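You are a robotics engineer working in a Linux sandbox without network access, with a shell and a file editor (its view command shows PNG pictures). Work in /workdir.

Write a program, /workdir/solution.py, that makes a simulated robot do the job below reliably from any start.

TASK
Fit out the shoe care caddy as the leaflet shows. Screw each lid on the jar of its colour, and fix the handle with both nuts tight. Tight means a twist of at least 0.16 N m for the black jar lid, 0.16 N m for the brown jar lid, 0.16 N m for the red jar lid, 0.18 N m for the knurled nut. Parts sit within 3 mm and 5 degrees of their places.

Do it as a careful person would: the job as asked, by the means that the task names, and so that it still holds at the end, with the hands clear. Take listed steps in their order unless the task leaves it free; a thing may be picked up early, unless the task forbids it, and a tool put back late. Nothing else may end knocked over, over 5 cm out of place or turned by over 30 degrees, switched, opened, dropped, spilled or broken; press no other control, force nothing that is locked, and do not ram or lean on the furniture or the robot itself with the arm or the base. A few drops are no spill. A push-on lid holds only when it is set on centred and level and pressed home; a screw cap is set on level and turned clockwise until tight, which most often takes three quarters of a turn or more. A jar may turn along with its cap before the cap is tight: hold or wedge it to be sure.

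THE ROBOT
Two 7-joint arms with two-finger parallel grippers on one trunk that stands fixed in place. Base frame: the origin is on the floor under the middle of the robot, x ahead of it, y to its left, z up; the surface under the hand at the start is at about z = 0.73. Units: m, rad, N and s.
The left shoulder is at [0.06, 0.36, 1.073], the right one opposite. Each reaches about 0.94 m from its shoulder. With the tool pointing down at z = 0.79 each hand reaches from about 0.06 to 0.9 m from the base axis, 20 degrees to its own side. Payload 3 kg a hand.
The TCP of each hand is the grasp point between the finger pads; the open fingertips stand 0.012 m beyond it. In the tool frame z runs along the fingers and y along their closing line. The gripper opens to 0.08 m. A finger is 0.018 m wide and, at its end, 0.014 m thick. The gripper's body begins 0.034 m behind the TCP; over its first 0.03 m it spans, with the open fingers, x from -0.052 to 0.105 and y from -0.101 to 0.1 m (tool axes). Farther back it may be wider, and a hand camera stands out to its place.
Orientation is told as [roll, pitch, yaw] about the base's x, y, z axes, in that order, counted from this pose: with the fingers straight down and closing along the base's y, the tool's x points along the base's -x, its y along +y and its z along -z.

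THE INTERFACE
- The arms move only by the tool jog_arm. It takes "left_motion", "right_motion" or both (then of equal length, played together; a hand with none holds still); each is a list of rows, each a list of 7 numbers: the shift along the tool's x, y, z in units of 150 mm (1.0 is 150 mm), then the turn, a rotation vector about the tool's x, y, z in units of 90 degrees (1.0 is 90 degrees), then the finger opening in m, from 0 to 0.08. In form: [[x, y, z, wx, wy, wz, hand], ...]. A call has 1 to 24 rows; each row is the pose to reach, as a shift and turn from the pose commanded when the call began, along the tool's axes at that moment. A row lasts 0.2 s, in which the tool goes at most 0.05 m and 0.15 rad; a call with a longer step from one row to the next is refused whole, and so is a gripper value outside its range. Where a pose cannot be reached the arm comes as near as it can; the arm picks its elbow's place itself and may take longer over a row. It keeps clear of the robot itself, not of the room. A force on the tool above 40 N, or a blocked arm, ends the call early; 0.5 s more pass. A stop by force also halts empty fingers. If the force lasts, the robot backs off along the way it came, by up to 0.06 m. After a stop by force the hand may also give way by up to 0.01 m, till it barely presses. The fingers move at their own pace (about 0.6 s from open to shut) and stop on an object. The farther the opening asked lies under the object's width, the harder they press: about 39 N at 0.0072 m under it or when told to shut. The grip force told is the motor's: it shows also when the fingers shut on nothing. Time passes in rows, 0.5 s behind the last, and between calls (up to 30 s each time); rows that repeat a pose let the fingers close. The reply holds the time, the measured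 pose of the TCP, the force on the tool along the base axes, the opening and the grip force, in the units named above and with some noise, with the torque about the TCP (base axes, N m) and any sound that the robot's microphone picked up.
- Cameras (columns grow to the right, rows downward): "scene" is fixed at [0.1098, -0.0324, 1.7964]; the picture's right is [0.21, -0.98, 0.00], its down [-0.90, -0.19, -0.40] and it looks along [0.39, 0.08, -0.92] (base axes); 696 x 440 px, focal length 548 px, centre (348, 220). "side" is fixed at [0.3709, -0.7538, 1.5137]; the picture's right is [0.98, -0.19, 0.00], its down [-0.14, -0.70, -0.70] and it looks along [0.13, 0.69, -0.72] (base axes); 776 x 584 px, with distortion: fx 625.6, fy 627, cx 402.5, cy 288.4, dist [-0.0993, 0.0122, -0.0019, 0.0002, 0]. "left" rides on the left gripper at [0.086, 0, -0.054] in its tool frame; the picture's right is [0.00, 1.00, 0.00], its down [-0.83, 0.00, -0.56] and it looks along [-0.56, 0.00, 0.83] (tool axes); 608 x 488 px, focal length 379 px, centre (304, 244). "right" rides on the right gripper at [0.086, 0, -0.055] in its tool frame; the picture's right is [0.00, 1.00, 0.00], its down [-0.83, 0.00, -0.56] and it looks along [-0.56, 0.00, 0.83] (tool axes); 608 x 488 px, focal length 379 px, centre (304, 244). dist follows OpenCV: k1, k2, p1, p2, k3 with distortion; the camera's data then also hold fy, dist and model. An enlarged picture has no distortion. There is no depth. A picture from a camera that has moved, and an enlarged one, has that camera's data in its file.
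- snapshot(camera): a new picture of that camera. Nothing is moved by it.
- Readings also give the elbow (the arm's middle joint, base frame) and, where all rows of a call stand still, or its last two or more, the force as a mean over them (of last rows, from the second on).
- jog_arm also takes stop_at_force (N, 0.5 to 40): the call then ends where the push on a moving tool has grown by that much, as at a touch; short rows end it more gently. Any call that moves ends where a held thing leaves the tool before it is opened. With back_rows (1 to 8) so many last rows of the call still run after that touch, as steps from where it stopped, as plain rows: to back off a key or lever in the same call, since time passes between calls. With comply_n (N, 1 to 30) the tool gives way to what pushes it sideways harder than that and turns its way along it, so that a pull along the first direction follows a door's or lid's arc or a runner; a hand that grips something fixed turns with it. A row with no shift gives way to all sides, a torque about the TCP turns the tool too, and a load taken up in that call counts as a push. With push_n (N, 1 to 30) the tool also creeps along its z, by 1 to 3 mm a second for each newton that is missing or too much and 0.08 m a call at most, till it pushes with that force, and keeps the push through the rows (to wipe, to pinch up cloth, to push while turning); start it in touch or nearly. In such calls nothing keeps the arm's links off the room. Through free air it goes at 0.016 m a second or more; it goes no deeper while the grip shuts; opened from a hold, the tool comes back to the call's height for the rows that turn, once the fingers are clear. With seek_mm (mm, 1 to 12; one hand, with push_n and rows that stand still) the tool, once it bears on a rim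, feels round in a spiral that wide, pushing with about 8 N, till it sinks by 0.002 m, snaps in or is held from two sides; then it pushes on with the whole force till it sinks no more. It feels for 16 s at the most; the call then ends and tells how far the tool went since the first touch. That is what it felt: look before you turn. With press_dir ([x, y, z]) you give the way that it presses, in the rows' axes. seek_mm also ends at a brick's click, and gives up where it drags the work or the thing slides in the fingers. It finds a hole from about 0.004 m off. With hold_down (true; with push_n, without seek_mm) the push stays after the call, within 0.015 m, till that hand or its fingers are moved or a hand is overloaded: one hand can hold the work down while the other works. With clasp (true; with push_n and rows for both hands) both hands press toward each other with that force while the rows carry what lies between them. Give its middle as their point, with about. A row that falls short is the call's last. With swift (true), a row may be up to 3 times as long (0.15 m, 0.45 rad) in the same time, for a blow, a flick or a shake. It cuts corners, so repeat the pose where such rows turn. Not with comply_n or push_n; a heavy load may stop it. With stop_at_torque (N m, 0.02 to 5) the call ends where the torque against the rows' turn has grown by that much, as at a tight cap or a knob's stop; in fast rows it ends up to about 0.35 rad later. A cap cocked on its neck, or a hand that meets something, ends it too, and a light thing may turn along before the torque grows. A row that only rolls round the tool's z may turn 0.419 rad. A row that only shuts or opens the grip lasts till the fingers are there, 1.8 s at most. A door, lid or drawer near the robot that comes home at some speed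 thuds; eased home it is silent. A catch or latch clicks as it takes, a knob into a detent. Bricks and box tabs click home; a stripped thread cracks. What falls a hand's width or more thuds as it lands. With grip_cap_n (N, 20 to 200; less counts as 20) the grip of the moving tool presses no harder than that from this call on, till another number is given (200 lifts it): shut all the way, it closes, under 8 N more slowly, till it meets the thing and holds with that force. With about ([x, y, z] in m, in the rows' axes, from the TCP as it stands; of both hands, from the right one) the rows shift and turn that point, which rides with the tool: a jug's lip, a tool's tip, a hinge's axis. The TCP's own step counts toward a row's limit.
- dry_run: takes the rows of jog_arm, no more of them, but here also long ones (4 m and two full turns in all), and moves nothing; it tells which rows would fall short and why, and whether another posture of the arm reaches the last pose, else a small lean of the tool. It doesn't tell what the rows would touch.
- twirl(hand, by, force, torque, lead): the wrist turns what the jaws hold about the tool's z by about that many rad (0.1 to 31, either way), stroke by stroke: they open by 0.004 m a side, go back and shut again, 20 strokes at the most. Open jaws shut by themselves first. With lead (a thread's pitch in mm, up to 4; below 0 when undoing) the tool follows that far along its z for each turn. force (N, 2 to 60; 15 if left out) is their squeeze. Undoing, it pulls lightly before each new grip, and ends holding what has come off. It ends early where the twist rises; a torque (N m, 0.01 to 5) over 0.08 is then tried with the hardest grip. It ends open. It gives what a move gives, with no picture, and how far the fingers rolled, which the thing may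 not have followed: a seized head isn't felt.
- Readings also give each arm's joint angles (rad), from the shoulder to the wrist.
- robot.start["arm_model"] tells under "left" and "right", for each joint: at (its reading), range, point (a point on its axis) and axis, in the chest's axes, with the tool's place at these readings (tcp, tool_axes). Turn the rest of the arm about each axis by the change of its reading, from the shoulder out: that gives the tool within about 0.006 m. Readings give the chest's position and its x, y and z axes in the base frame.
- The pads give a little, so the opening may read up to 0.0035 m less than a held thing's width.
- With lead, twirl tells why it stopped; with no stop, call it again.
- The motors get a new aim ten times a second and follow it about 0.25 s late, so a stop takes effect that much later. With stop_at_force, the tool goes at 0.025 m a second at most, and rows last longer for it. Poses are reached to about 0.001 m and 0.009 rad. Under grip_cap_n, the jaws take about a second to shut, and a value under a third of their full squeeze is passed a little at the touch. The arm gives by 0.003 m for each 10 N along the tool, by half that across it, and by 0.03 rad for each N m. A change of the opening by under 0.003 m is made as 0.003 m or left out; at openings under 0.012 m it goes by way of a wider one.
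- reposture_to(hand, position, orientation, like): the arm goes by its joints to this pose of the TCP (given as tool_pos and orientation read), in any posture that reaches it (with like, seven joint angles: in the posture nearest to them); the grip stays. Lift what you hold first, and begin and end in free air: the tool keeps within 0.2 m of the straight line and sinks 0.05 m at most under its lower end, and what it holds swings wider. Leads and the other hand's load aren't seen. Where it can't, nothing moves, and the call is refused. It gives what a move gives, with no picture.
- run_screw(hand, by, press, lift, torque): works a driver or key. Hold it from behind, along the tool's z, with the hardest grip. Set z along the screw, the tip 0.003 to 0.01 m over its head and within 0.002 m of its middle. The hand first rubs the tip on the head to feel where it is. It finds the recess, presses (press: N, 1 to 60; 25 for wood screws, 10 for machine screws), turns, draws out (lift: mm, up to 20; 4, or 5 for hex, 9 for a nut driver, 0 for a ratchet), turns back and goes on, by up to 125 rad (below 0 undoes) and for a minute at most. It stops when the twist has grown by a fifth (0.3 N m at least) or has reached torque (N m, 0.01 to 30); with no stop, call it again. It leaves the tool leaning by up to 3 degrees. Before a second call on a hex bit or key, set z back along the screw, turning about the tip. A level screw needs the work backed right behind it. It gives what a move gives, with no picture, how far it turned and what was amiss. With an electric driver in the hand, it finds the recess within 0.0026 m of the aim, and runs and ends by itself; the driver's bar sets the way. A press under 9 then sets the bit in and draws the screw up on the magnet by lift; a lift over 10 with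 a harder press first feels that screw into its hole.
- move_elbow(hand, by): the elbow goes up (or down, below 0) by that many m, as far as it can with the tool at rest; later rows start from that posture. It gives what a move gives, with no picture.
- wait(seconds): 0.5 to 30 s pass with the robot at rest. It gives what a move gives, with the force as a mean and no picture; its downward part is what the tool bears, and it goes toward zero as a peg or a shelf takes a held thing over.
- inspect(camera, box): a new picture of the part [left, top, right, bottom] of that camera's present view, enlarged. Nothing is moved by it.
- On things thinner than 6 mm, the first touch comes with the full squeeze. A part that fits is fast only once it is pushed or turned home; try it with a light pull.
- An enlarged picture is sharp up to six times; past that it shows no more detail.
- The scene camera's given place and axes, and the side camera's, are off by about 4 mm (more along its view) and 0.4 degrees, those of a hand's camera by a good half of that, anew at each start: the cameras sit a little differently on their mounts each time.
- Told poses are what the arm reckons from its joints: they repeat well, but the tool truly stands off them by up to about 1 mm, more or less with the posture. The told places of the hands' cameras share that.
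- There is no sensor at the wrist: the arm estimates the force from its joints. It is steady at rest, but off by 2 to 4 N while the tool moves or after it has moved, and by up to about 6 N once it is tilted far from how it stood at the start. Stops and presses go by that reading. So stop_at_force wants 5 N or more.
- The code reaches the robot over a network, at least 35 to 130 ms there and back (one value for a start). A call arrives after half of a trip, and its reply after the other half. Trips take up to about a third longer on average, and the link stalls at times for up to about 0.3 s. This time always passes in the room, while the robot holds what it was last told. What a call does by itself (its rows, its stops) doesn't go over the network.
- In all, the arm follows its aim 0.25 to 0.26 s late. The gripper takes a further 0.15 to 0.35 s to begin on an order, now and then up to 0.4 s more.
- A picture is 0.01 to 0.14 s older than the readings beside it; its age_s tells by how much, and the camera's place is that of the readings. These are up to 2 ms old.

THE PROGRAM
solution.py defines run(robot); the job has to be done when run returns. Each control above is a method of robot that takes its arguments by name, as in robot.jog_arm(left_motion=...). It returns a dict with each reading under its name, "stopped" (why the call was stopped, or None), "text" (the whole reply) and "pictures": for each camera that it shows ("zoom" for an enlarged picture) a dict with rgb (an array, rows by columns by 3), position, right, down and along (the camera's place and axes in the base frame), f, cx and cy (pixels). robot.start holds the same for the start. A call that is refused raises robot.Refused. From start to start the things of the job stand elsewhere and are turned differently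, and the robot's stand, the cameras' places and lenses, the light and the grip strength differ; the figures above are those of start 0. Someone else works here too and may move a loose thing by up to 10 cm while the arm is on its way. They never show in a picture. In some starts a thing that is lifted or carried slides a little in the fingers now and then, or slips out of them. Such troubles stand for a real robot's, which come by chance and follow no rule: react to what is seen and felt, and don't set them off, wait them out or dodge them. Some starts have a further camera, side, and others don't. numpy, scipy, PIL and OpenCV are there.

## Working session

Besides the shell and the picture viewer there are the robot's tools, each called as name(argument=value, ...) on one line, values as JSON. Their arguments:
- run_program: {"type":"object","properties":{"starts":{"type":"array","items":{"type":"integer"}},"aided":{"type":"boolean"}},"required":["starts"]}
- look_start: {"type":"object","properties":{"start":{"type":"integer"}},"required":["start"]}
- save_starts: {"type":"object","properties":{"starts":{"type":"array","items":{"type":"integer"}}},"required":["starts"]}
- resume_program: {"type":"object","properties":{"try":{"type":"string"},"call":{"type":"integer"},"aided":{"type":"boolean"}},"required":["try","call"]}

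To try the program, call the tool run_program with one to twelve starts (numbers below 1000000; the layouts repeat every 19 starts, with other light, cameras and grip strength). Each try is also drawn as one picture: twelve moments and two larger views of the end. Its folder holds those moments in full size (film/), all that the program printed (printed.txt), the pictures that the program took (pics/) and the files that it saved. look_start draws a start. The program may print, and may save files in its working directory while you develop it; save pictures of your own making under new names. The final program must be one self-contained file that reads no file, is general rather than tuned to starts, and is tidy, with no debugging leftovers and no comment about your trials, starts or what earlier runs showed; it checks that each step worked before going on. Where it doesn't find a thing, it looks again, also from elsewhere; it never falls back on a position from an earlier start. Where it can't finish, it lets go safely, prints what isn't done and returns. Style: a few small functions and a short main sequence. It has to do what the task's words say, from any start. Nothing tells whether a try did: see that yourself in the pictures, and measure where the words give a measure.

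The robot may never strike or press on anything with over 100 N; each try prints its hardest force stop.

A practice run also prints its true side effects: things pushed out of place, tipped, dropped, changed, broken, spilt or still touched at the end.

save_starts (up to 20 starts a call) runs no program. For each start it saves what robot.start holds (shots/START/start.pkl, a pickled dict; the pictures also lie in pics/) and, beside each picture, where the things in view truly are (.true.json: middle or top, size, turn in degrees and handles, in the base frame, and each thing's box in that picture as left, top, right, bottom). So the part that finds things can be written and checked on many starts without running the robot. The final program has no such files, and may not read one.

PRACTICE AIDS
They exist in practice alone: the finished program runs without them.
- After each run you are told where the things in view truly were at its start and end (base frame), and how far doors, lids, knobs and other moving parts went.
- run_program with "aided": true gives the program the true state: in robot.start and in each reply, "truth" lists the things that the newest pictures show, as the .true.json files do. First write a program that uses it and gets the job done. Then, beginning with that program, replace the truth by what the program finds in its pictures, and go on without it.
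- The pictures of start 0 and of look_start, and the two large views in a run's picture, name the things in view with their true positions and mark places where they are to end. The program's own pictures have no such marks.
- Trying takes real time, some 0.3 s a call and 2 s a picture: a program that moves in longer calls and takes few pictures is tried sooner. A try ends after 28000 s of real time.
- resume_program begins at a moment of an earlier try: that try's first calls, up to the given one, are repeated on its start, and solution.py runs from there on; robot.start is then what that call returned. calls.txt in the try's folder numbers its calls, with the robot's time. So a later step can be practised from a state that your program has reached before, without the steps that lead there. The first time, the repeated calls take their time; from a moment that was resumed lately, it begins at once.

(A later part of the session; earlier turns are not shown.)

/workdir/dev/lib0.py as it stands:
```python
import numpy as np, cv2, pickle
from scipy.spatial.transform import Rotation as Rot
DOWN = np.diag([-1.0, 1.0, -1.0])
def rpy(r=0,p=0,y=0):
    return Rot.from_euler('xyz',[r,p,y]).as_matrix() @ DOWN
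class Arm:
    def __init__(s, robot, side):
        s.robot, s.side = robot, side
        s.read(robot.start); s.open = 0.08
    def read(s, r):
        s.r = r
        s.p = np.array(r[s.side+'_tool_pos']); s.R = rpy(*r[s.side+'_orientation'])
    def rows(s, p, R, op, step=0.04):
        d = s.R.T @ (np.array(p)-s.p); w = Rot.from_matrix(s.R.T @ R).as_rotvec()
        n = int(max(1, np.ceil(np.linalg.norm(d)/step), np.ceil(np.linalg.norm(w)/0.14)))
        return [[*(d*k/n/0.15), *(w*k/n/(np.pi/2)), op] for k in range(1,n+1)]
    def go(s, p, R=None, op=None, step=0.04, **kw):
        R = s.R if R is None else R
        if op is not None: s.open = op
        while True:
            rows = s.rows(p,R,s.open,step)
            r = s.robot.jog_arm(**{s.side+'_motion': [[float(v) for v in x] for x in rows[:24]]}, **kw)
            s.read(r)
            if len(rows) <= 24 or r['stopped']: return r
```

View /workdir/runs/002_start0/film.png

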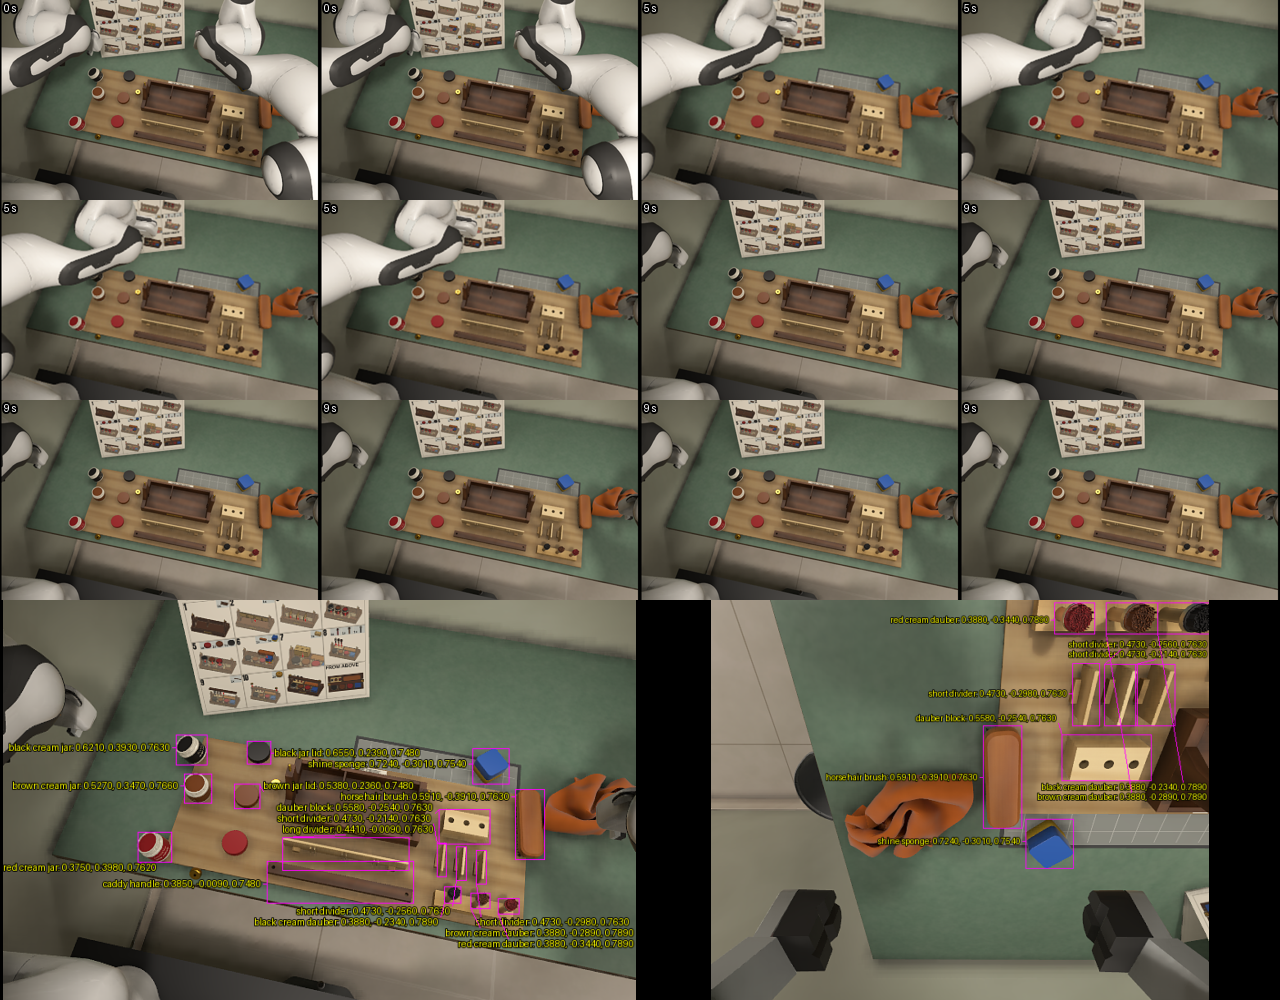

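View /workdir/runs/002_start0/pics/005_zoom.png

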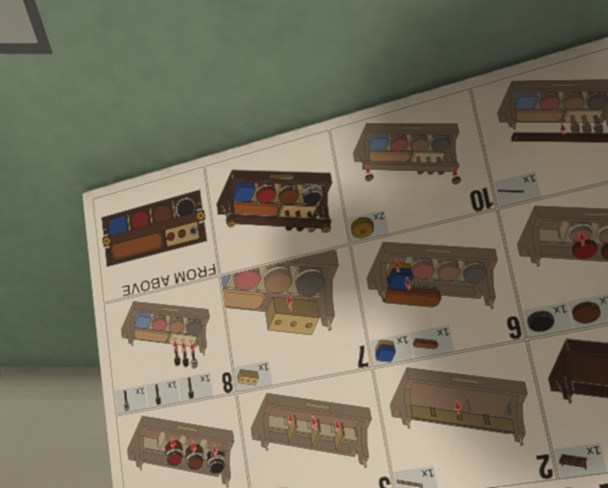

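View /workdir/runs/002_start0/pics/008_zoom.png

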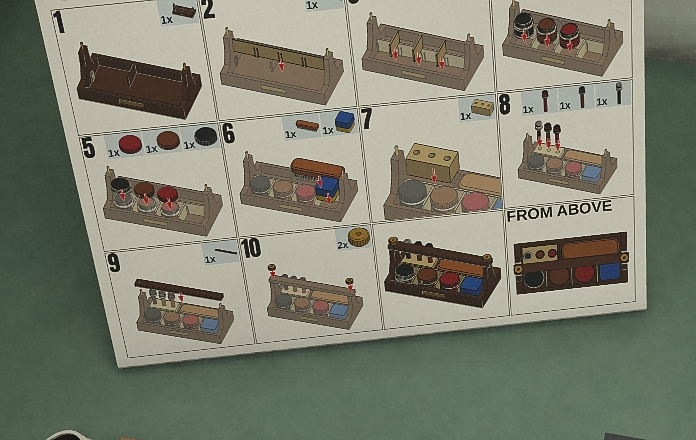

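View /workdir/runs/002_start0/pics/003_left.png

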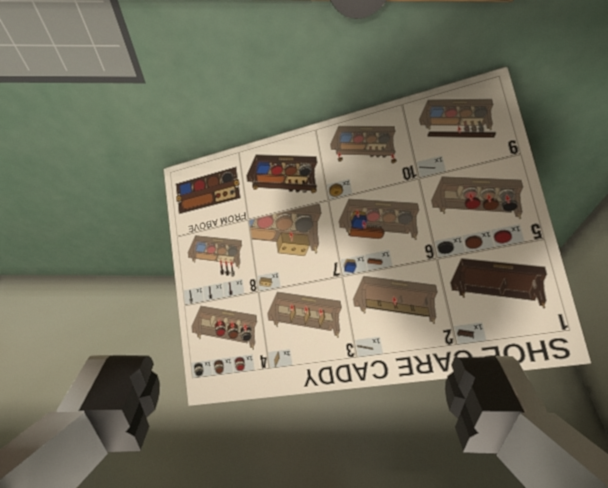

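```bash
cd /workdir; cat dev/lib0.py > solution.py; cat >> solution.py <<'EOF'
def proj(c, P):
    d = np.array(P)-c['position']; z = d@c['along']
    return np.array([c['cx']+c['f']*(d@c['right'])/z, c['cy']+c['f']*(d@c['down'])/z])
def zoom(robot, cam, c, P, half):
    u,v = proj(c,P); z=(np.array(P)-c['position'])@c['along']; h=half*c['f']/z
    H,W=c['rgb'].shape[:2]; hv=h*H/W
    return robot.inspect(camera=cam, box=[max(0,u-h),max(0,v-hv),min(W,u+h),min(H,v+hv)])
def run(robot):
    L, R = Arm(robot,'left'), Arm(robot,'right')
    ld = [t for t in robot.start['truth'] if t['name']=='long divider'][0]['centre']
    x,y = ld[0],ld[1]
    R.go([0.45,-0.55,1.1]); L.go([0.45,0.6,1.1])
    c=robot.snapshot(camera='scene')['pictures']['scene']
    for box in ([190,0,306,73],[296,0,412,73],[205,55,321,128],[296,45,412,118],[340,65,410,109]):
        robot.inspect(camera='scene', box=box)
    R.go([x+0.03,y,1.0])
    c=robot.snapshot(camera='right')['pictures']['right']
    for dy in (-0.1,0,0.1):
        zoom(robot,'right',c,[x+0.13,y+dy,0.76],0.08)
    for dy in (-0.08,0.08):
        zoom(robot,'right',c,[x,y+dy,0.76],0.09)
    R.go([x+0.15,y,1.05], rpy(0,0.597,0))
    c=robot.snapshot(camera='right')['pictures']['right']
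    for dy in (-0.1,0,0.1):
        zoom(robot,'right',c,[x+0.13,y+dy,0.76],0.09)
    for dy in (-0.08,0.08):
        zoom(robot,'right',c,[x-0.02,y+dy,0.76],0.09)
EOF
```

```text
(no output)
```

run_program(starts=[0], aided=true)

```text
start 0: the program ran to its end; ended at 14 s after 22 calls; force stops 1, the hardest at 57 N; side effects: none; picture: runs/003_start0/film.png
truly, at the start (base frame, m): long divider middle [0.441, -0.009, 0.763], turned -90.0 degrees; short divider middle [0.473, -0.214, 0.763], turned -90.0 degrees; short divider middle [0.473, -0.256, 0.763], turned -90.0 degrees; short divider middle [0.473, -0.298, 0.763], turned -90.0 degrees; black cream jar middle [0.621, 0.393, 0.763], turned 10.0 degrees; black cream dauber middle [0.388, -0.234, 0.789], turned -90.0 degrees; brown cream jar middle [0.527, 0.347, 0.766], turned -124.0 degrees; brown cream dauber middle [0.388, -0.289, 0.789], turned -90.0 degrees; red cream jar middle [0.375, 0.398, 0.762], turned -29.0 degrees; red cream dauber middle [0.388, -0.344, 0.789], turned -90.0 degrees; dauber block middle [0.558, -0.254, 0.763], turned -90.0 degrees; shine sponge middle [0.724, -0.301, 0.754], turned 131.0 degrees; horsehair brush middle [0.591, -0.391, 0.763], turned -175.0 degrees; caddy handle middle [0.385, -0.009, 0.748], turned -90.0 degrees; black jar lid middle [0.655, 0.239, 0.748], turned -113.0 degrees; brown jar lid middle [0.538, 0.236, 0.748], turned -90.0 degrees
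truly, at the end (base frame, m): long divider middle [0.441, -0.009, 0.763], turned -90.0 degrees; short divider middle [0.473, -0.214, 0.763], turned -90.0 degrees; short divider middle [0.473, -0.256, 0.763], turned -90.0 degrees; short divider middle [0.473, -0.298, 0.763], turned -90.0 degrees; black cream jar middle [0.621, 0.393, 0.763], turned 10.0 degrees; black cream dauber middle [0.388, -0.234, 0.789], turned -90.0 degrees; brown cream jar middle [0.527, 0.347, 0.766], turned -124.0 degrees; brown cream dauber middle [0.388, -0.289, 0.789], turned -90.0 degrees; red cream jar middle [0.375, 0.398, 0.762], turned -29.0 degrees; red cream dauber middle [0.388, -0.344, 0.789], turned -90.0 degrees; dauber block middle [0.558, -0.254, 0.763], turned -90.0 degrees; shine sponge middle [0.724, -0.301, 0.754], turned 131.0 degrees; horsehair brush middle [0.591, -0.391, 0.763], turned -175.0 degrees; caddy handle middle [0.385, -0.009, 0.748], turned -90.0 degrees; black jar lid middle [0.655, 0.239, 0.748], turned -113.0 degrees; brown jar lid middle [0.538, 0.236, 0.748], turned -90.0 degrees
```

```bash
cd /workdir; cat > dev/sheet.py <<'EOF'
import sys
from PIL import Image, ImageDraw
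def sheet(files, out, cols=2, scale=1.0):
    ims=[Image.open(f).convert('RGB') for f in files]
    w=max(i.width for i in ims); h=max(i.height for i in ims)
    W=Image.new('RGB',(w*cols,h*((len(ims)+cols-1)//cols)))
    for k,i in enumerate(ims):
        W.paste(i,(w*(k%cols),h*(k//cols)))
        ImageDraw.Draw(W).text((w*(k%cols)+3,h*(k//cols)+3),'/'.join(files[k].split('/')[-3:]),fill=(0,255,255))
    if scale!=1: W=W.resize((int(W.width*scale),int(W.height*scale)),Image.LANCZOS)
    W.save(out)
if __name__=='__main__':
    sheet(sys.argv[4:], sys.argv[1], int(sys.argv[2]), float(sys.argv[3]))
EOF
ls runs/003*/pics/*.png; python3 dev/sheet.py pics/a.png 2 1 $(ls runs/003*/pics/*zoom.png | head -5)
```

```text
runs/003_start0/pics/000_left.png
runs/003_start0/pics/000_right.png
runs/003_start0/pics/000_scene.png
runs/003_start0/pics/000_side.png
runs/003_start0/pics/004_scene.png
runs/003_start0/pics/005_zoom.png
runs/003_start0/pics/006_zoom.png
runs/003_start0/pics/007_zoom.png
runs/003_start0/pics/008_zoom.png
runs/003_start0/pics/009_zoom.png
runs/003_start0/pics/011_right.png
runs/003_start0/pics/012_zoom.png
runs/003_start0/pics/013_zoom.png
runs/003_start0/pics/014_zoom.png
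runs/003_start0/pics/015_zoom.png
runs/003_start0/pics/016_zoom.png
runs/003_start0/pics/019_right.png
runs/003_start0/pics/020_zoom.png
runs/003_start0/pics/021_zoom.png
runs/003_start0/pics/022_zoom.png
runs/003_start0/pics/023_zoom.png
runs/003_start0/pics/024_zoom.png
```

View /workdir/pics/a.png

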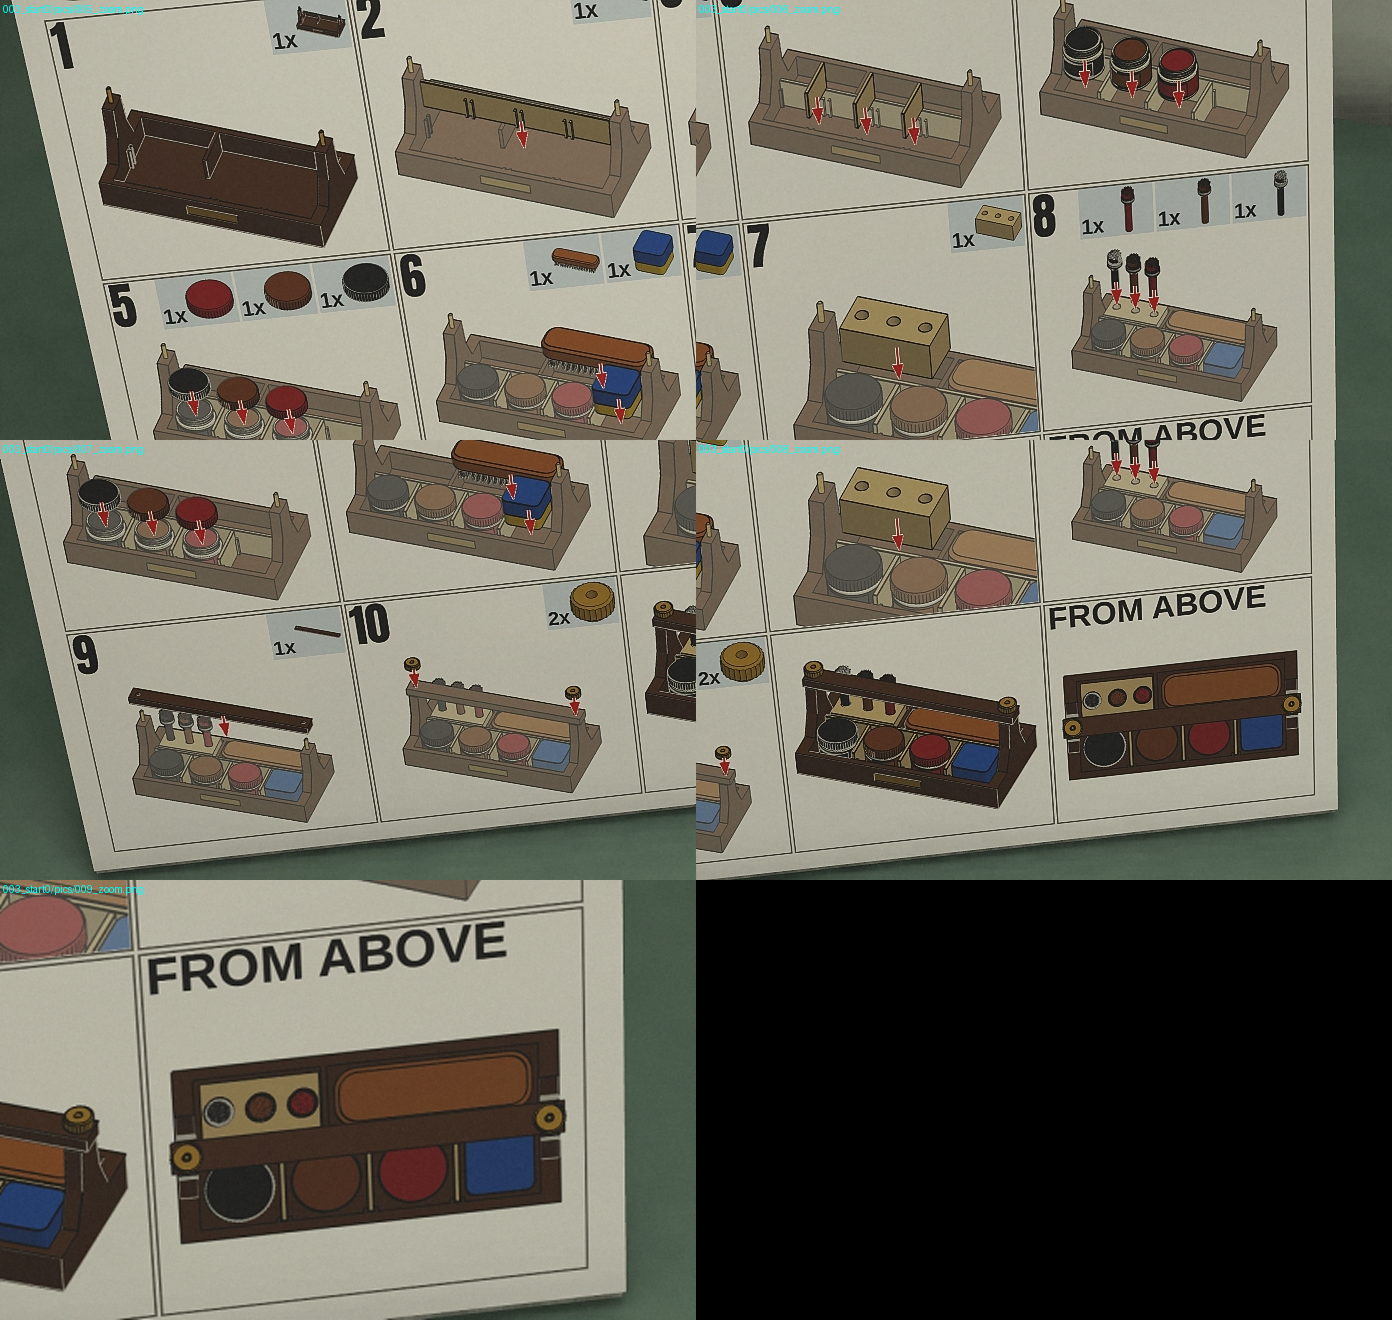

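```bash
cd /workdir; cat runs/003*/calls.txt; python3 dev/sheet.py pics/a.png 2 1 runs/003*/pics/01[1-6]*.png;  python3 dev/sheet.py pics/b.png 2 1 runs/003*/pics/019*.png runs/003*/pics/02*.png
```

```text
1 3.2 s jog_arm
2 5.6 s jog_arm
3 5.7 s snapshot
4 5.7 s inspect
5 5.8 s inspect
6 5.9 s inspect
7 6.0 s inspect
8 6.1 s inspect
9 10.2 s jog_arm
10 10.3 s snapshot
11 10.4 s inspect
12 10.5 s inspect
13 10.6 s inspect
14 10.6 s inspect
15 10.7 s inspect
16 13.1 s jog_arm
17 13.1 s snapshot
18 13.2 s inspect
19 13.3 s inspect
20 13.4 s inspect
21 13.5 s inspect
22 13.6 s inspect
```

View /workdir/runs/003_start0/film.png

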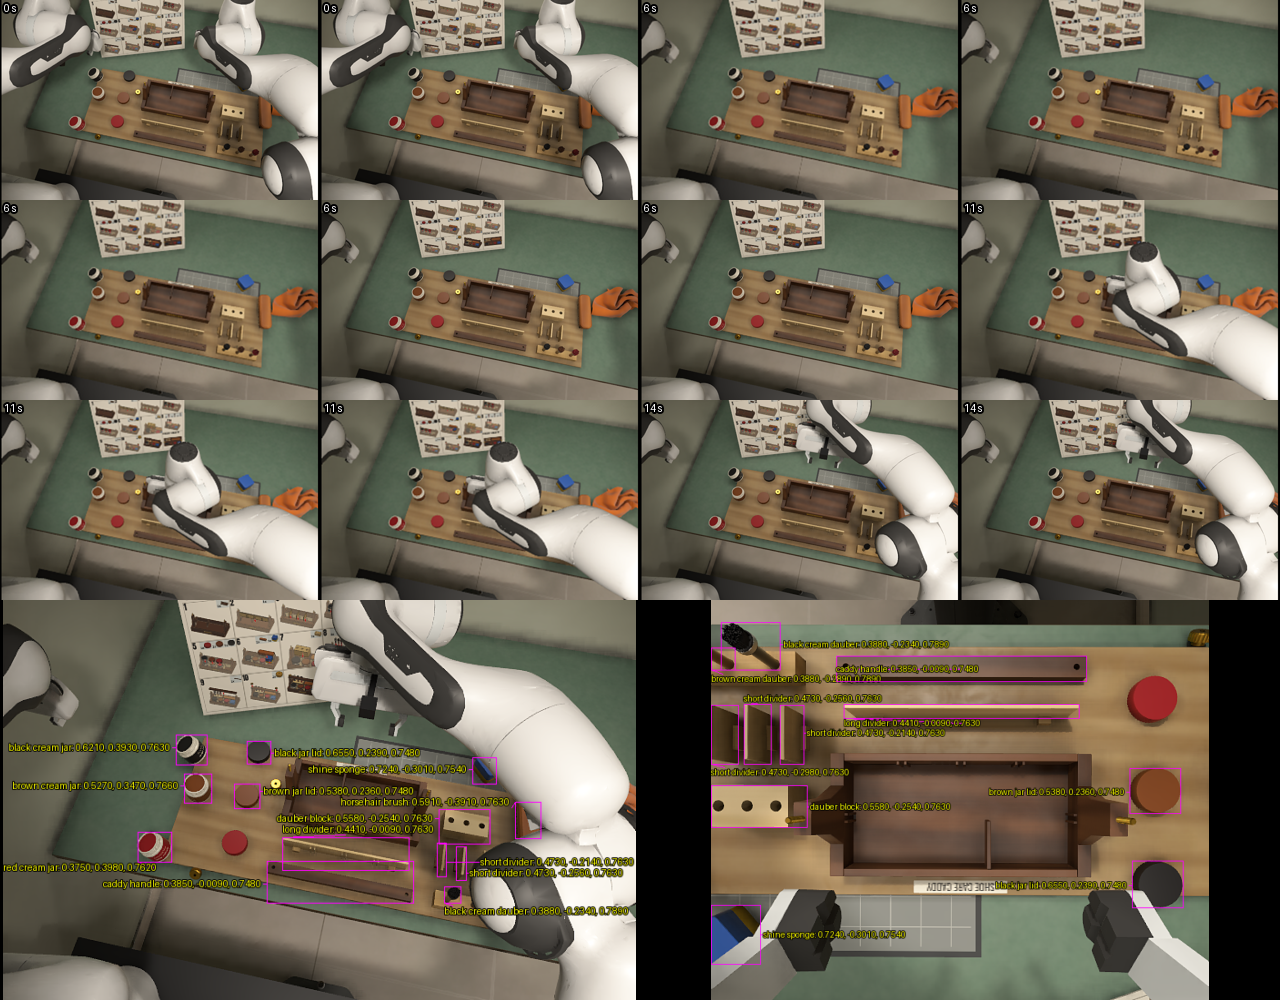

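View /workdir/pics/a.png

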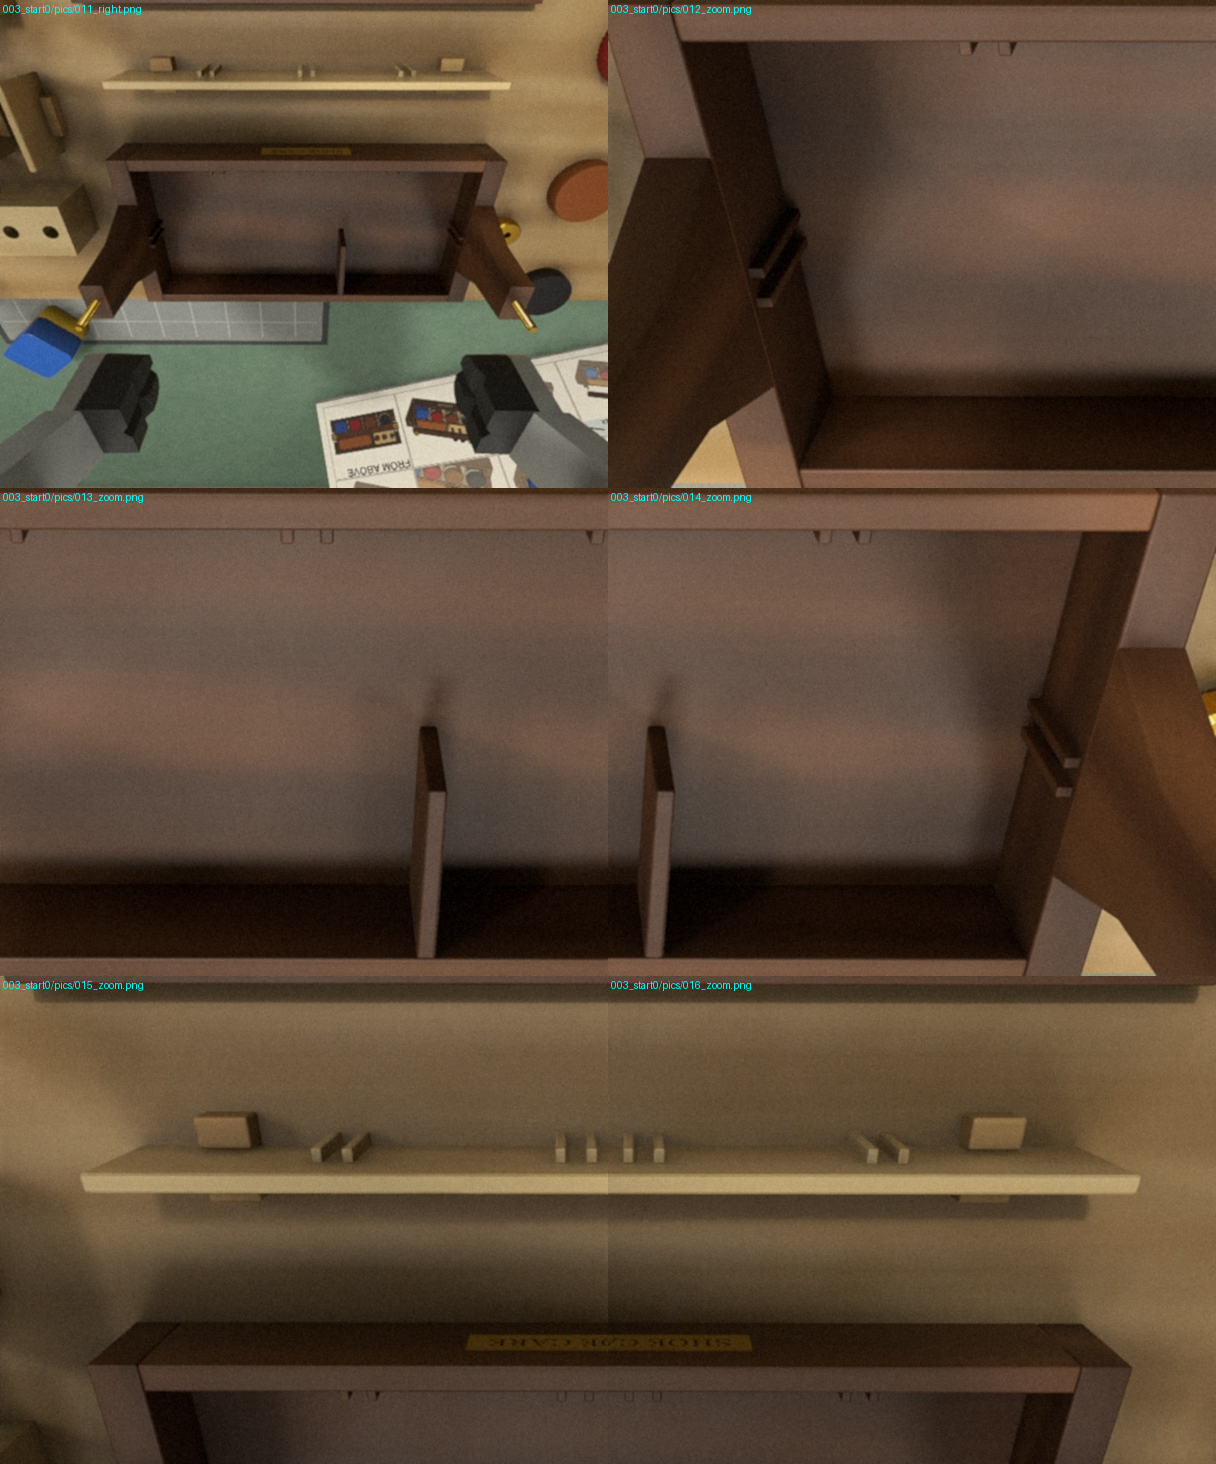

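View /workdir/pics/b.png

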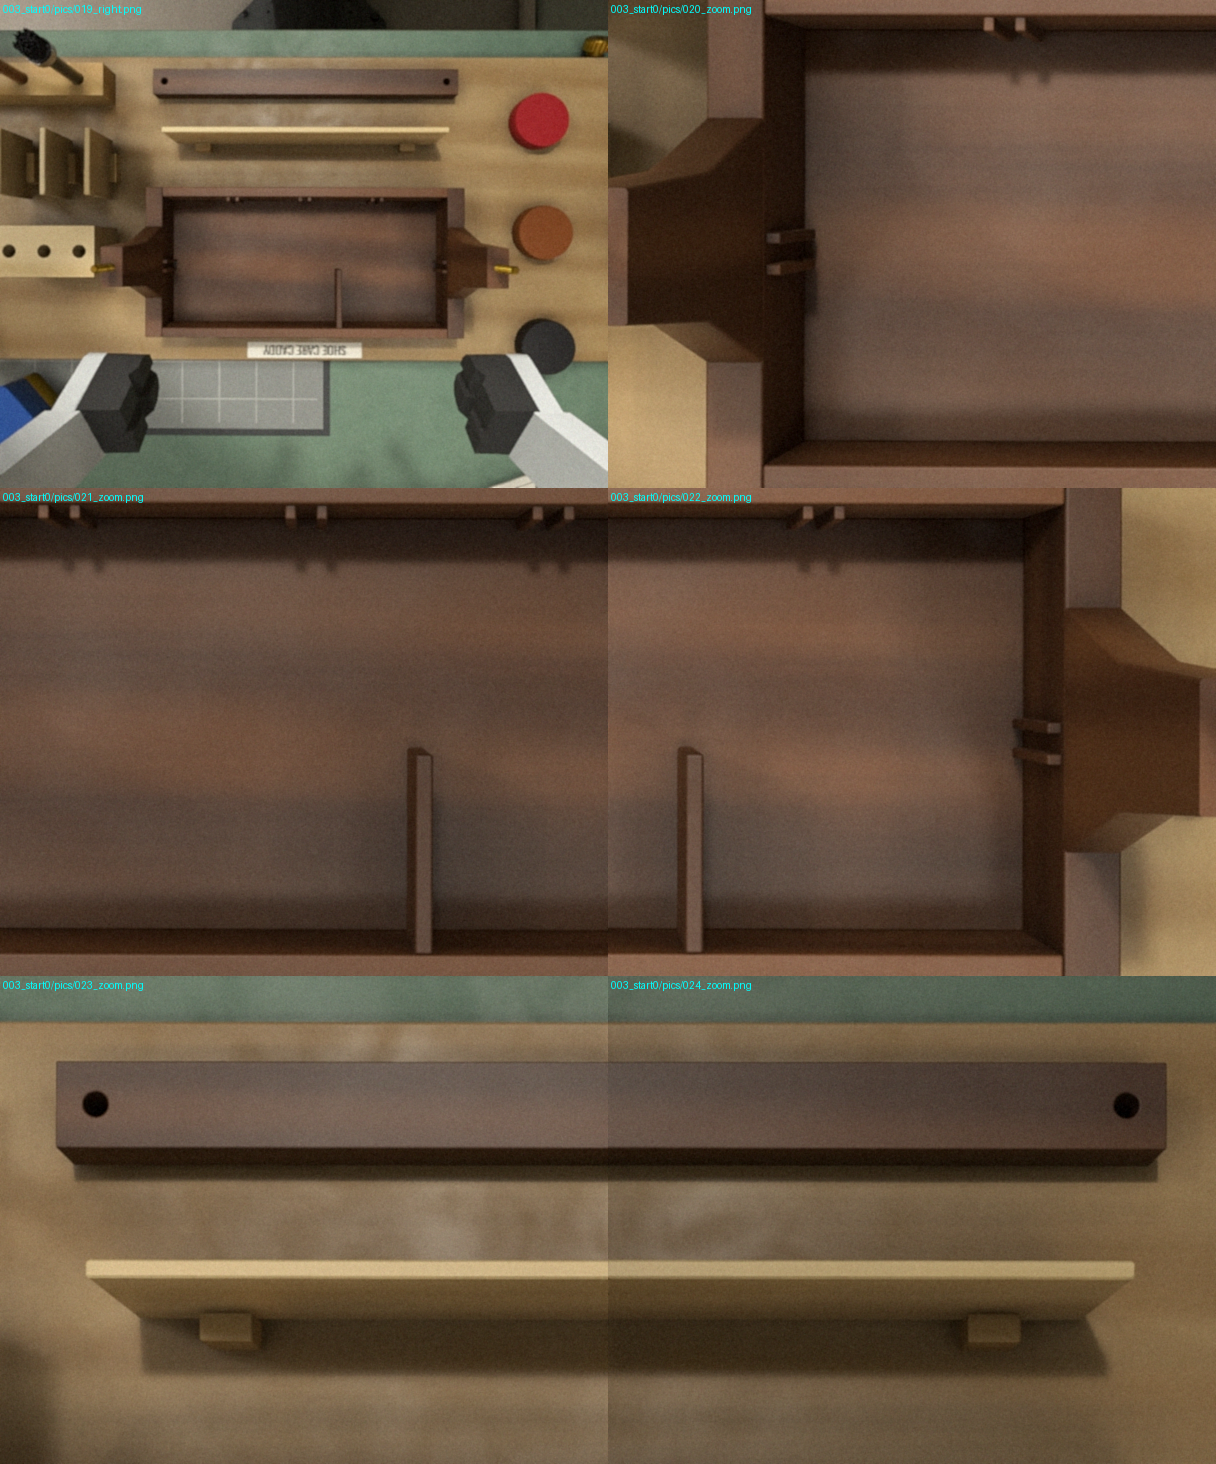

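```bash
cd /workdir; cat > dev/geo.py <<'EOF'
import json, numpy as np, cv2
from PIL import Image
def load(path):
    path=path[:-4] if path.endswith('.png') else path
    c=json.load(open(path+'.json'))
    for k in ('position','right','down','along'): c[k]=np.array(c[k])
    c['rgb']=np.array(Image.open(path+'.png').convert('RGB'))
    return c
def ray(c,u,v):
    d=c['along']+(u-c['cx'])/c['f']*c['right']+(v-c['cy'])/c.get('fy',c['f'])*c['down']
    return d/np.linalg.norm(d)
def at_z(c,u,v,z):
    d=ray(c,u,v); return c['position']+d*(z-c['position'][2])/d[2]
def proj(c,P):
    d=np.asarray(P)-c['position']; z=d@c['along']
    return np.stack([c['cx']+c['f']*(d@c['right'])/z, c['cy']+c['f']*(d@c['down'])/z],-1)
def tri(obs):
    A=np.zeros((3,3)); b=np.zeros(3)
    for c,u,v in obs:
        d=ray(c,u,v); M=np.eye(3)-np.outer(d,d); A+=M; b+=M@c['position']
    return np.linalg.solve(A,b)
EOF
cd dev; python3 -c "
from geo import *
np.set_printoptions(precision=4,suppress=True)
c=load('../shots/0/pics/000_scene')
for p in [(55,280),(165,30),(220,126),(402,106),(218,152),(172,287),(570,365)]: print(p,at_z(c,*p,0.73))
l=load('../shots/0/pics/000_left')
for p in [(605,0),(480,340),(340,247),(70,322)]: print(p,at_z(l,*p,0.73))
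a=load('../runs/002_start0/pics/003_left'); s=load('../runs/002_start0/pics/007_scene')
print(at_z(a,507,68,0.73),at_z(a,165,170,0.73), at_z(a,300,277,0.73))
sd=load('../shots/0/pics/000_side')
print('leaflet top right',tri([(a,189,405),(sd,688,110)]))
a=load('../runs/003_start0/pics/011_right'); b=load('../runs/003_start0/pics/019_right')
print('stud',tri([(a,80,328),(b,94,270)]),tri([(a,534,328),(b,517,270)]))
print('stud base',tri([(a,98,303),(b,112,268)]),tri([(a,516,303),(b,497,269)]))
print('corner',tri([(a,107,160),(b,146,188)]),tri([(a,507,161),(b,464,189)]))
print('corner',tri([(a,147,301),(b,146,337)]),tri([(a,463,301),(b,463,338)]))
"

```

```text
(55, 280) [0.3141 0.6178 0.73  ]
(165, 30) [0.9801 0.6209 0.73  ]
(220, 126) [0.7367 0.4012 0.73  ]
(402, 106) [0.8779 0.0019 0.73  ]
(218, 152) [0.6697 0.385  0.73  ]
(172, 287) [0.3494 0.3811 0.73  ]
(570, 365) [ 0.3605 -0.4109  0.73  ]
(605, 0) [0.471  0.6277 0.73  ]
(480, 340) [0.9181 0.6324 0.73  ]
(340, 247) [0.7416 0.404  0.73  ]
(70, 322) [0.8794 0.0049 0.73  ]
[0.7397 0.4077 0.73  ] [0.8809 0.0057 0.73  ] [1.1383 0.1867 0.73  ]
leaflet top right [1.0017 0.0591 0.9936]
stud [ 0.5694 -0.1542  0.8817] [0.5688 0.1377 0.8821]
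stud base [ 0.5696 -0.1534  0.8583] [0.5696 0.1369 0.8579]
corner [ 0.4976 -0.1617  0.7768] [0.498  0.1451 0.7775]
corner [ 0.6412 -0.1622  0.7787] [0.6415 0.1446 0.7782]
```

```bash
cd /workdir; cat >> dev/lib0.py <<'EOF'
def proj(c, P):
    d = np.array(P)-c['position']; z = d@c['along']
    return np.array([c['cx']+c['f']*(d@c['right'])/z, c['cy']+c['f']*(d@c['down'])/z])
def zoom(robot, cam, c, P, half):
    u,v = proj(c,P); z=(np.array(P)-c['position'])@c['along']; h=half*c['f']/z
    H,W=c['rgb'].shape[:2]; hv=h*H/W
    return robot.inspect(camera=cam, box=[max(0,u-h),max(0,v-hv),min(W,u+h),min(H,v+hv)])
CAM=np.array([0.086,0,-0.054]); ALONG=np.array([-0.5628,0,0.8266])
def aim(A, P, dist, yaw, pitch):
    R=rpy(0,pitch,yaw); p=np.array(P)-R@(CAM+ALONG*dist)
    r=A.go(p,R)
    if r['stopped'] or np.linalg.norm(A.p-p)>0.004: print('STOP',r['text'])
    return A.robot.snapshot(camera=A.side)['pictures'][A.side]
EOF
cat dev/lib0.py > solution.py; cat >> solution.py <<'EOF'
def run(robot):
    L, R = Arm(robot,'left'), Arm(robot,'right')
    x,y=0.5695,-0.0085
    L.go([0.4,0.45,1.1])
    for yaw,pitch in ((0,0.597),(0,0.0),(0,-0.3),(1.57,0.0),(1.57,0.45),(-1.57,0.0),(0.8,0.1)):
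        if yaw==-1.57: R.go([0.5,-0.1,1.1],rpy(0,0,0))
        c=aim(R,[x,y,0.78],0.36,yaw,pitch)
        for dy in (-0.09,0.09):
            zoom(robot,'right',c,[x,y+dy,0.80],0.12)
    for P,half in (([0.388,-0.289,0.79],0.1),([0.473,-0.256,0.763],0.08),([0.558,-0.254,0.763],0.07),([0.591,-0.391,0.763],0.1),([0.724,-0.301,0.754],0.06)):
        for yaw,pitch in ((0,0.597),(0,-0.3),(1.2,-0.3)):
            if P[0]<0.5 and pitch<0 and yaw==0: yaw=0.6
            c=aim(R,P,0.36,yaw,pitch); zoom(robot,'right',c,P,half)
    R.go([0.45,-0.45,1.1],rpy())
    for P,half in (([0.527,0.347,0.766],0.06),([0.538,0.236,0.748],0.06),([0.576,0.19,0.748],0.04),([0.335,0.30,0.742],0.04)):
        for yaw,pitch in ((0,0.597),(0,-0.3 if P[0]>0.4 else 0.2),(1.2,-0.2)):
            c=aim(L,P,0.34,yaw,pitch); zoom(robot,'left',c,P,half)
    L.go([0.45,0.3,1.1],rpy())
    for op in (0.08,0.056,0.03,0.005,0.0):
        r=robot.jog_arm(left_motion=[[0,0,0,0,0,0,op]]*4); print(op,r['left_opening'],r['left_finger_force'])
        robot.snapshot(camera='left')
    R.go([0.5,-0.15,1.0],rpy(0,0,0))
    for yaw in (0,1.57):
        L.go([0.5,0.15,0.98],rpy(0,0,yaw),op=0.04)
        c=aim(R,[0.5,0.15,1.02],0.4,1.57,-0.6)
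        zoom(robot,'right',c,[0.5,0.15,1.02],0.13)
        zoom(robot,'right',c,[0.5,0.15,0.99],0.05)
EOF
```

```text
(no output)
```

run_program(starts=[0])

```text
start 0: the program ran to its end; ended at 126 s after 134 calls; force stops 0; side effects: none; picture: runs/004_start0/film.png
truly, at the start (base frame, m): long divider middle [0.441, -0.009, 0.763], turned -90.0 degrees; short divider middle [0.473, -0.214, 0.763], turned -90.0 degrees; short divider middle [0.473, -0.256, 0.763], turned -90.0 degrees; short divider middle [0.473, -0.298, 0.763], turned -90.0 degrees; black cream jar middle [0.621, 0.393, 0.763], turned 10.0 degrees; black cream dauber middle [0.388, -0.234, 0.789], turned -90.0 degrees; brown cream jar middle [0.527, 0.347, 0.766], turned -124.0 degrees; brown cream dauber middle [0.388, -0.289, 0.789], turned -90.0 degrees; red cream jar middle [0.375, 0.398, 0.762], turned -29.0 degrees; red cream dauber middle [0.388, -0.344, 0.789], turned -90.0 degrees; dauber block middle [0.558, -0.254, 0.763], turned -90.0 degrees; shine sponge middle [0.724, -0.301, 0.754], turned 131.0 degrees; horsehair brush middle [0.591, -0.391, 0.763], turned -175.0 degrees; caddy handle middle [0.385, -0.009, 0.748], turned -90.0 degrees; black jar lid middle [0.655, 0.239, 0.748], turned -113.0 degrees; brown jar lid middle [0.538, 0.236, 0.748], turned -90.0 degrees
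truly, at the end (base frame, m): long divider middle [0.441, -0.009, 0.763], turned -90.0 degrees; short divider middle [0.473, -0.214, 0.763], turned -90.0 degrees; short divider middle [0.473, -0.256, 0.763], turned -90.0 degrees; short divider middle [0.473, -0.298, 0.763], turned -90.0 degrees; black cream jar middle [0.621, 0.393, 0.763], turned 10.0 degrees; black cream dauber middle [0.388, -0.234, 0.789], turned -90.0 degrees; brown cream jar middle [0.527, 0.347, 0.766], turned -124.0 degrees; brown cream dauber middle [0.388, -0.289, 0.789], turned -90.0 degrees; red cream jar middle [0.375, 0.398, 0.762], turned -29.0 degrees; red cream dauber middle [0.388, -0.344, 0.789], turned -90.0 degrees; dauber block middle [0.558, -0.254, 0.763], turned -90.0 degrees; shine sponge middle [0.724, -0.301, 0.754], turned 131.0 degrees; horsehair brush middle [0.591, -0.391, 0.763], turned -175.0 degrees; caddy handle middle [0.385, -0.009, 0.748], turned -90.0 degrees; black jar lid middle [0.655, 0.239, 0.748], turned -113.0 degrees; brown jar lid middle [0.538, 0.236, 0.748], turned -90.0 degrees
ht_wrist_torque: [-0.02, -0.02, -0.03]
right_opening: 0.0799
right_finger_force: 0.1
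right_joint angles: [1.45, 1.278, -2.128, 2.375, 0.958, 1.714, -1.052]
right_elbow: [0.1638, -0.0811, 1.206]
left joints allow a turn about the tool's z of: [5.061, 0.0]
chest position: [-0.0, 0.0002, 1.0733]
chest axes: [[1.0, 0.0, 0.0], [0.0, 1.0, 0.0], [0.0, 0.0, 1.0]]
STOP clock: 99.3
left_tool_pos: [0.3265, 0.2998, 0.9857]
left_orientation: [0.009, 0.41, -0.002]
left_force: [-0.1, -0.7, -1.0]
left_wrist_torque: [0.14, -0.08, 0.02]
left_opening: 0.0799
left_finger_force: 0.1
left_joint angles: [-2.169, 0.675, 2.349, 2.735, -0.325, 1.346, 0.532]
left_elbow: [0.0231, 0.5189, 1.356]
right_tool_pos: [0.4509, -0.4474, 1.101]
right_orientation: [-0.004, 0.004, -0.002]
right_force: [-1.0, -0.9, 1.4]
right_wrist_torque: [0.07, -0.14, -0.12]
right_opening: 0.0799
right_finger_force: 0.1
right_joint angles: [1.452, 1.276, -2.128, 2.374, 0.958, 1.712, -1.049]
right_elbow: [0.1639, -0.08, 1.2058]
left joints allow a turn about the tool's z of: [4.887, -1.745]
the left forearm leant on something, up to 75 N
chest position: [-0.0, 0.0006, 1.0733]
chest axes: [[1.0, 0.0, 0.0], [0.0, 1.0, -0.0003], [0.0, 0.0003, 1.0]]
hardest press of base, trunk or arm so far: 40 N
stops so far: 1
stopped in row 3 (left hand): the arm was blocked (forearm on something outside); the commanded pose is now the measured one
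STOP clock: 102.0
left_tool_pos: [0.2881, 0.1762, 0.9479]
left_orientation: [0.042, -0.136, 1.075]
left_force: [3.1, 0.5, 1.2]
left_wrist_torque: [0.05, 0.28, 0.11]
left_opening: 0.0799
left_finger_force: 0.0
left_joint angles: [-2.164, 0.593, 2.857, 2.953, -0.37, 0.874, 2.077]
left_elbow: [0.0171, 0.4649, 1.3791]
left hand out of reach, approached as far as the arm can: row 10 (row 10: joint 3, 7 at its end (1 is at the shoulder); short by 0.017 m and 0.14 rad)
right_tool_pos: [0.4506, -0.4481, 1.1006]
right_orientation: [-0.004, 0.004, -0.004]
right_force: [0.3, -0.6, 1.3]
right_wrist_torque: [0.13, -0.06, 0.08]
right_opening: 0.0799
right_finger_force: 0.0
right_joint angles: [1.452, 1.276, -2.128, 2.374, 0.958, 1.712, -1.049]
right_elbow: [0.1641, -0.0808, 1.2059]
left joints allow a turn about the tool's z of: [6.283, 0.0]
chest position: [0.0001, 0.0003, 1.0733]
chest axes: [[1.0, 0.0, -0.0001], [0.0, 1.0, -0.0001], [0.0001, 0.0001, 1.0]]
hardest press of base, trunk or arm so far: 40 N
stops so far: 1
0.08 0.0799 0.0
0.056 0.0559 0.1
0.03 0.03 0.1
0.005 0.0041 0.1
0.0 0.0 30.6
```

```bash
cd /workdir; d=$(ls -d runs/* | tail -1); ls $d/pics/*.png | xargs -n1 basename | tr '\n' ' '; python3 dev/sheet.py pics/a.png 3 0.8 $(ls $d/pics/*zoom.png | head -14); python3 dev/sheet.py pics/b.png 3 0.8 $(ls $d/pics/*zoom.png | sed -n 15,29p);  python3 dev/sheet.py pics/c.png 3 0.8 $(ls $d/pics/*zoom.png | sed -n 30,41p)
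```

```text
000_left.png 000_right.png 000_scene.png 000_side.png 003_right.png 004_zoom.png 005_zoom.png 008_right.png 009_zoom.png 010_zoom.png 012_right.png 013_zoom.png 014_zoom.png 016_right.png 017_zoom.png 018_zoom.png 021_right.png 022_zoom.png 023_zoom.png 027_right.png 028_zoom.png 029_zoom.png 031_right.png 033_zoom.png 034_zoom.png 036_right.png 037_zoom.png 039_right.png 040_zoom.png 043_right.png 044_zoom.png 046_right.png 047_zoom.png 050_right.png 051_zoom.png 053_right.png 054_zoom.png 056_right.png 058_zoom.png 060_right.png 061_zoom.png 063_right.png 064_zoom.png 067_right.png 068_zoom.png 070_right.png 071_zoom.png 073_right.png 074_zoom.png 077_right.png 078_zoom.png 080_right.png 081_zoom.png 084_right.png 085_zoom.png 089_left.png 090_zoom.png 092_left.png 093_zoom.png 096_left.png 097_zoom.png 099_left.png 100_zoom.png 103_left.png 104_zoom.png 106_left.png 107_zoom.png 110_left.png 111_zoom.png 113_left.png 114_zoom.png 117_left.png 118_zoom.png 120_left.png 121_zoom.png 124_left.png 125_zoom.png 127_left.png 128_zoom.png 132_left.png 134_left.png 136_left.png 139_left.png 141_left.png 146_right.png 147_zoom.png 148_zoom.png 152_right.png 153_zoom.png 154_zoom.png 
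```

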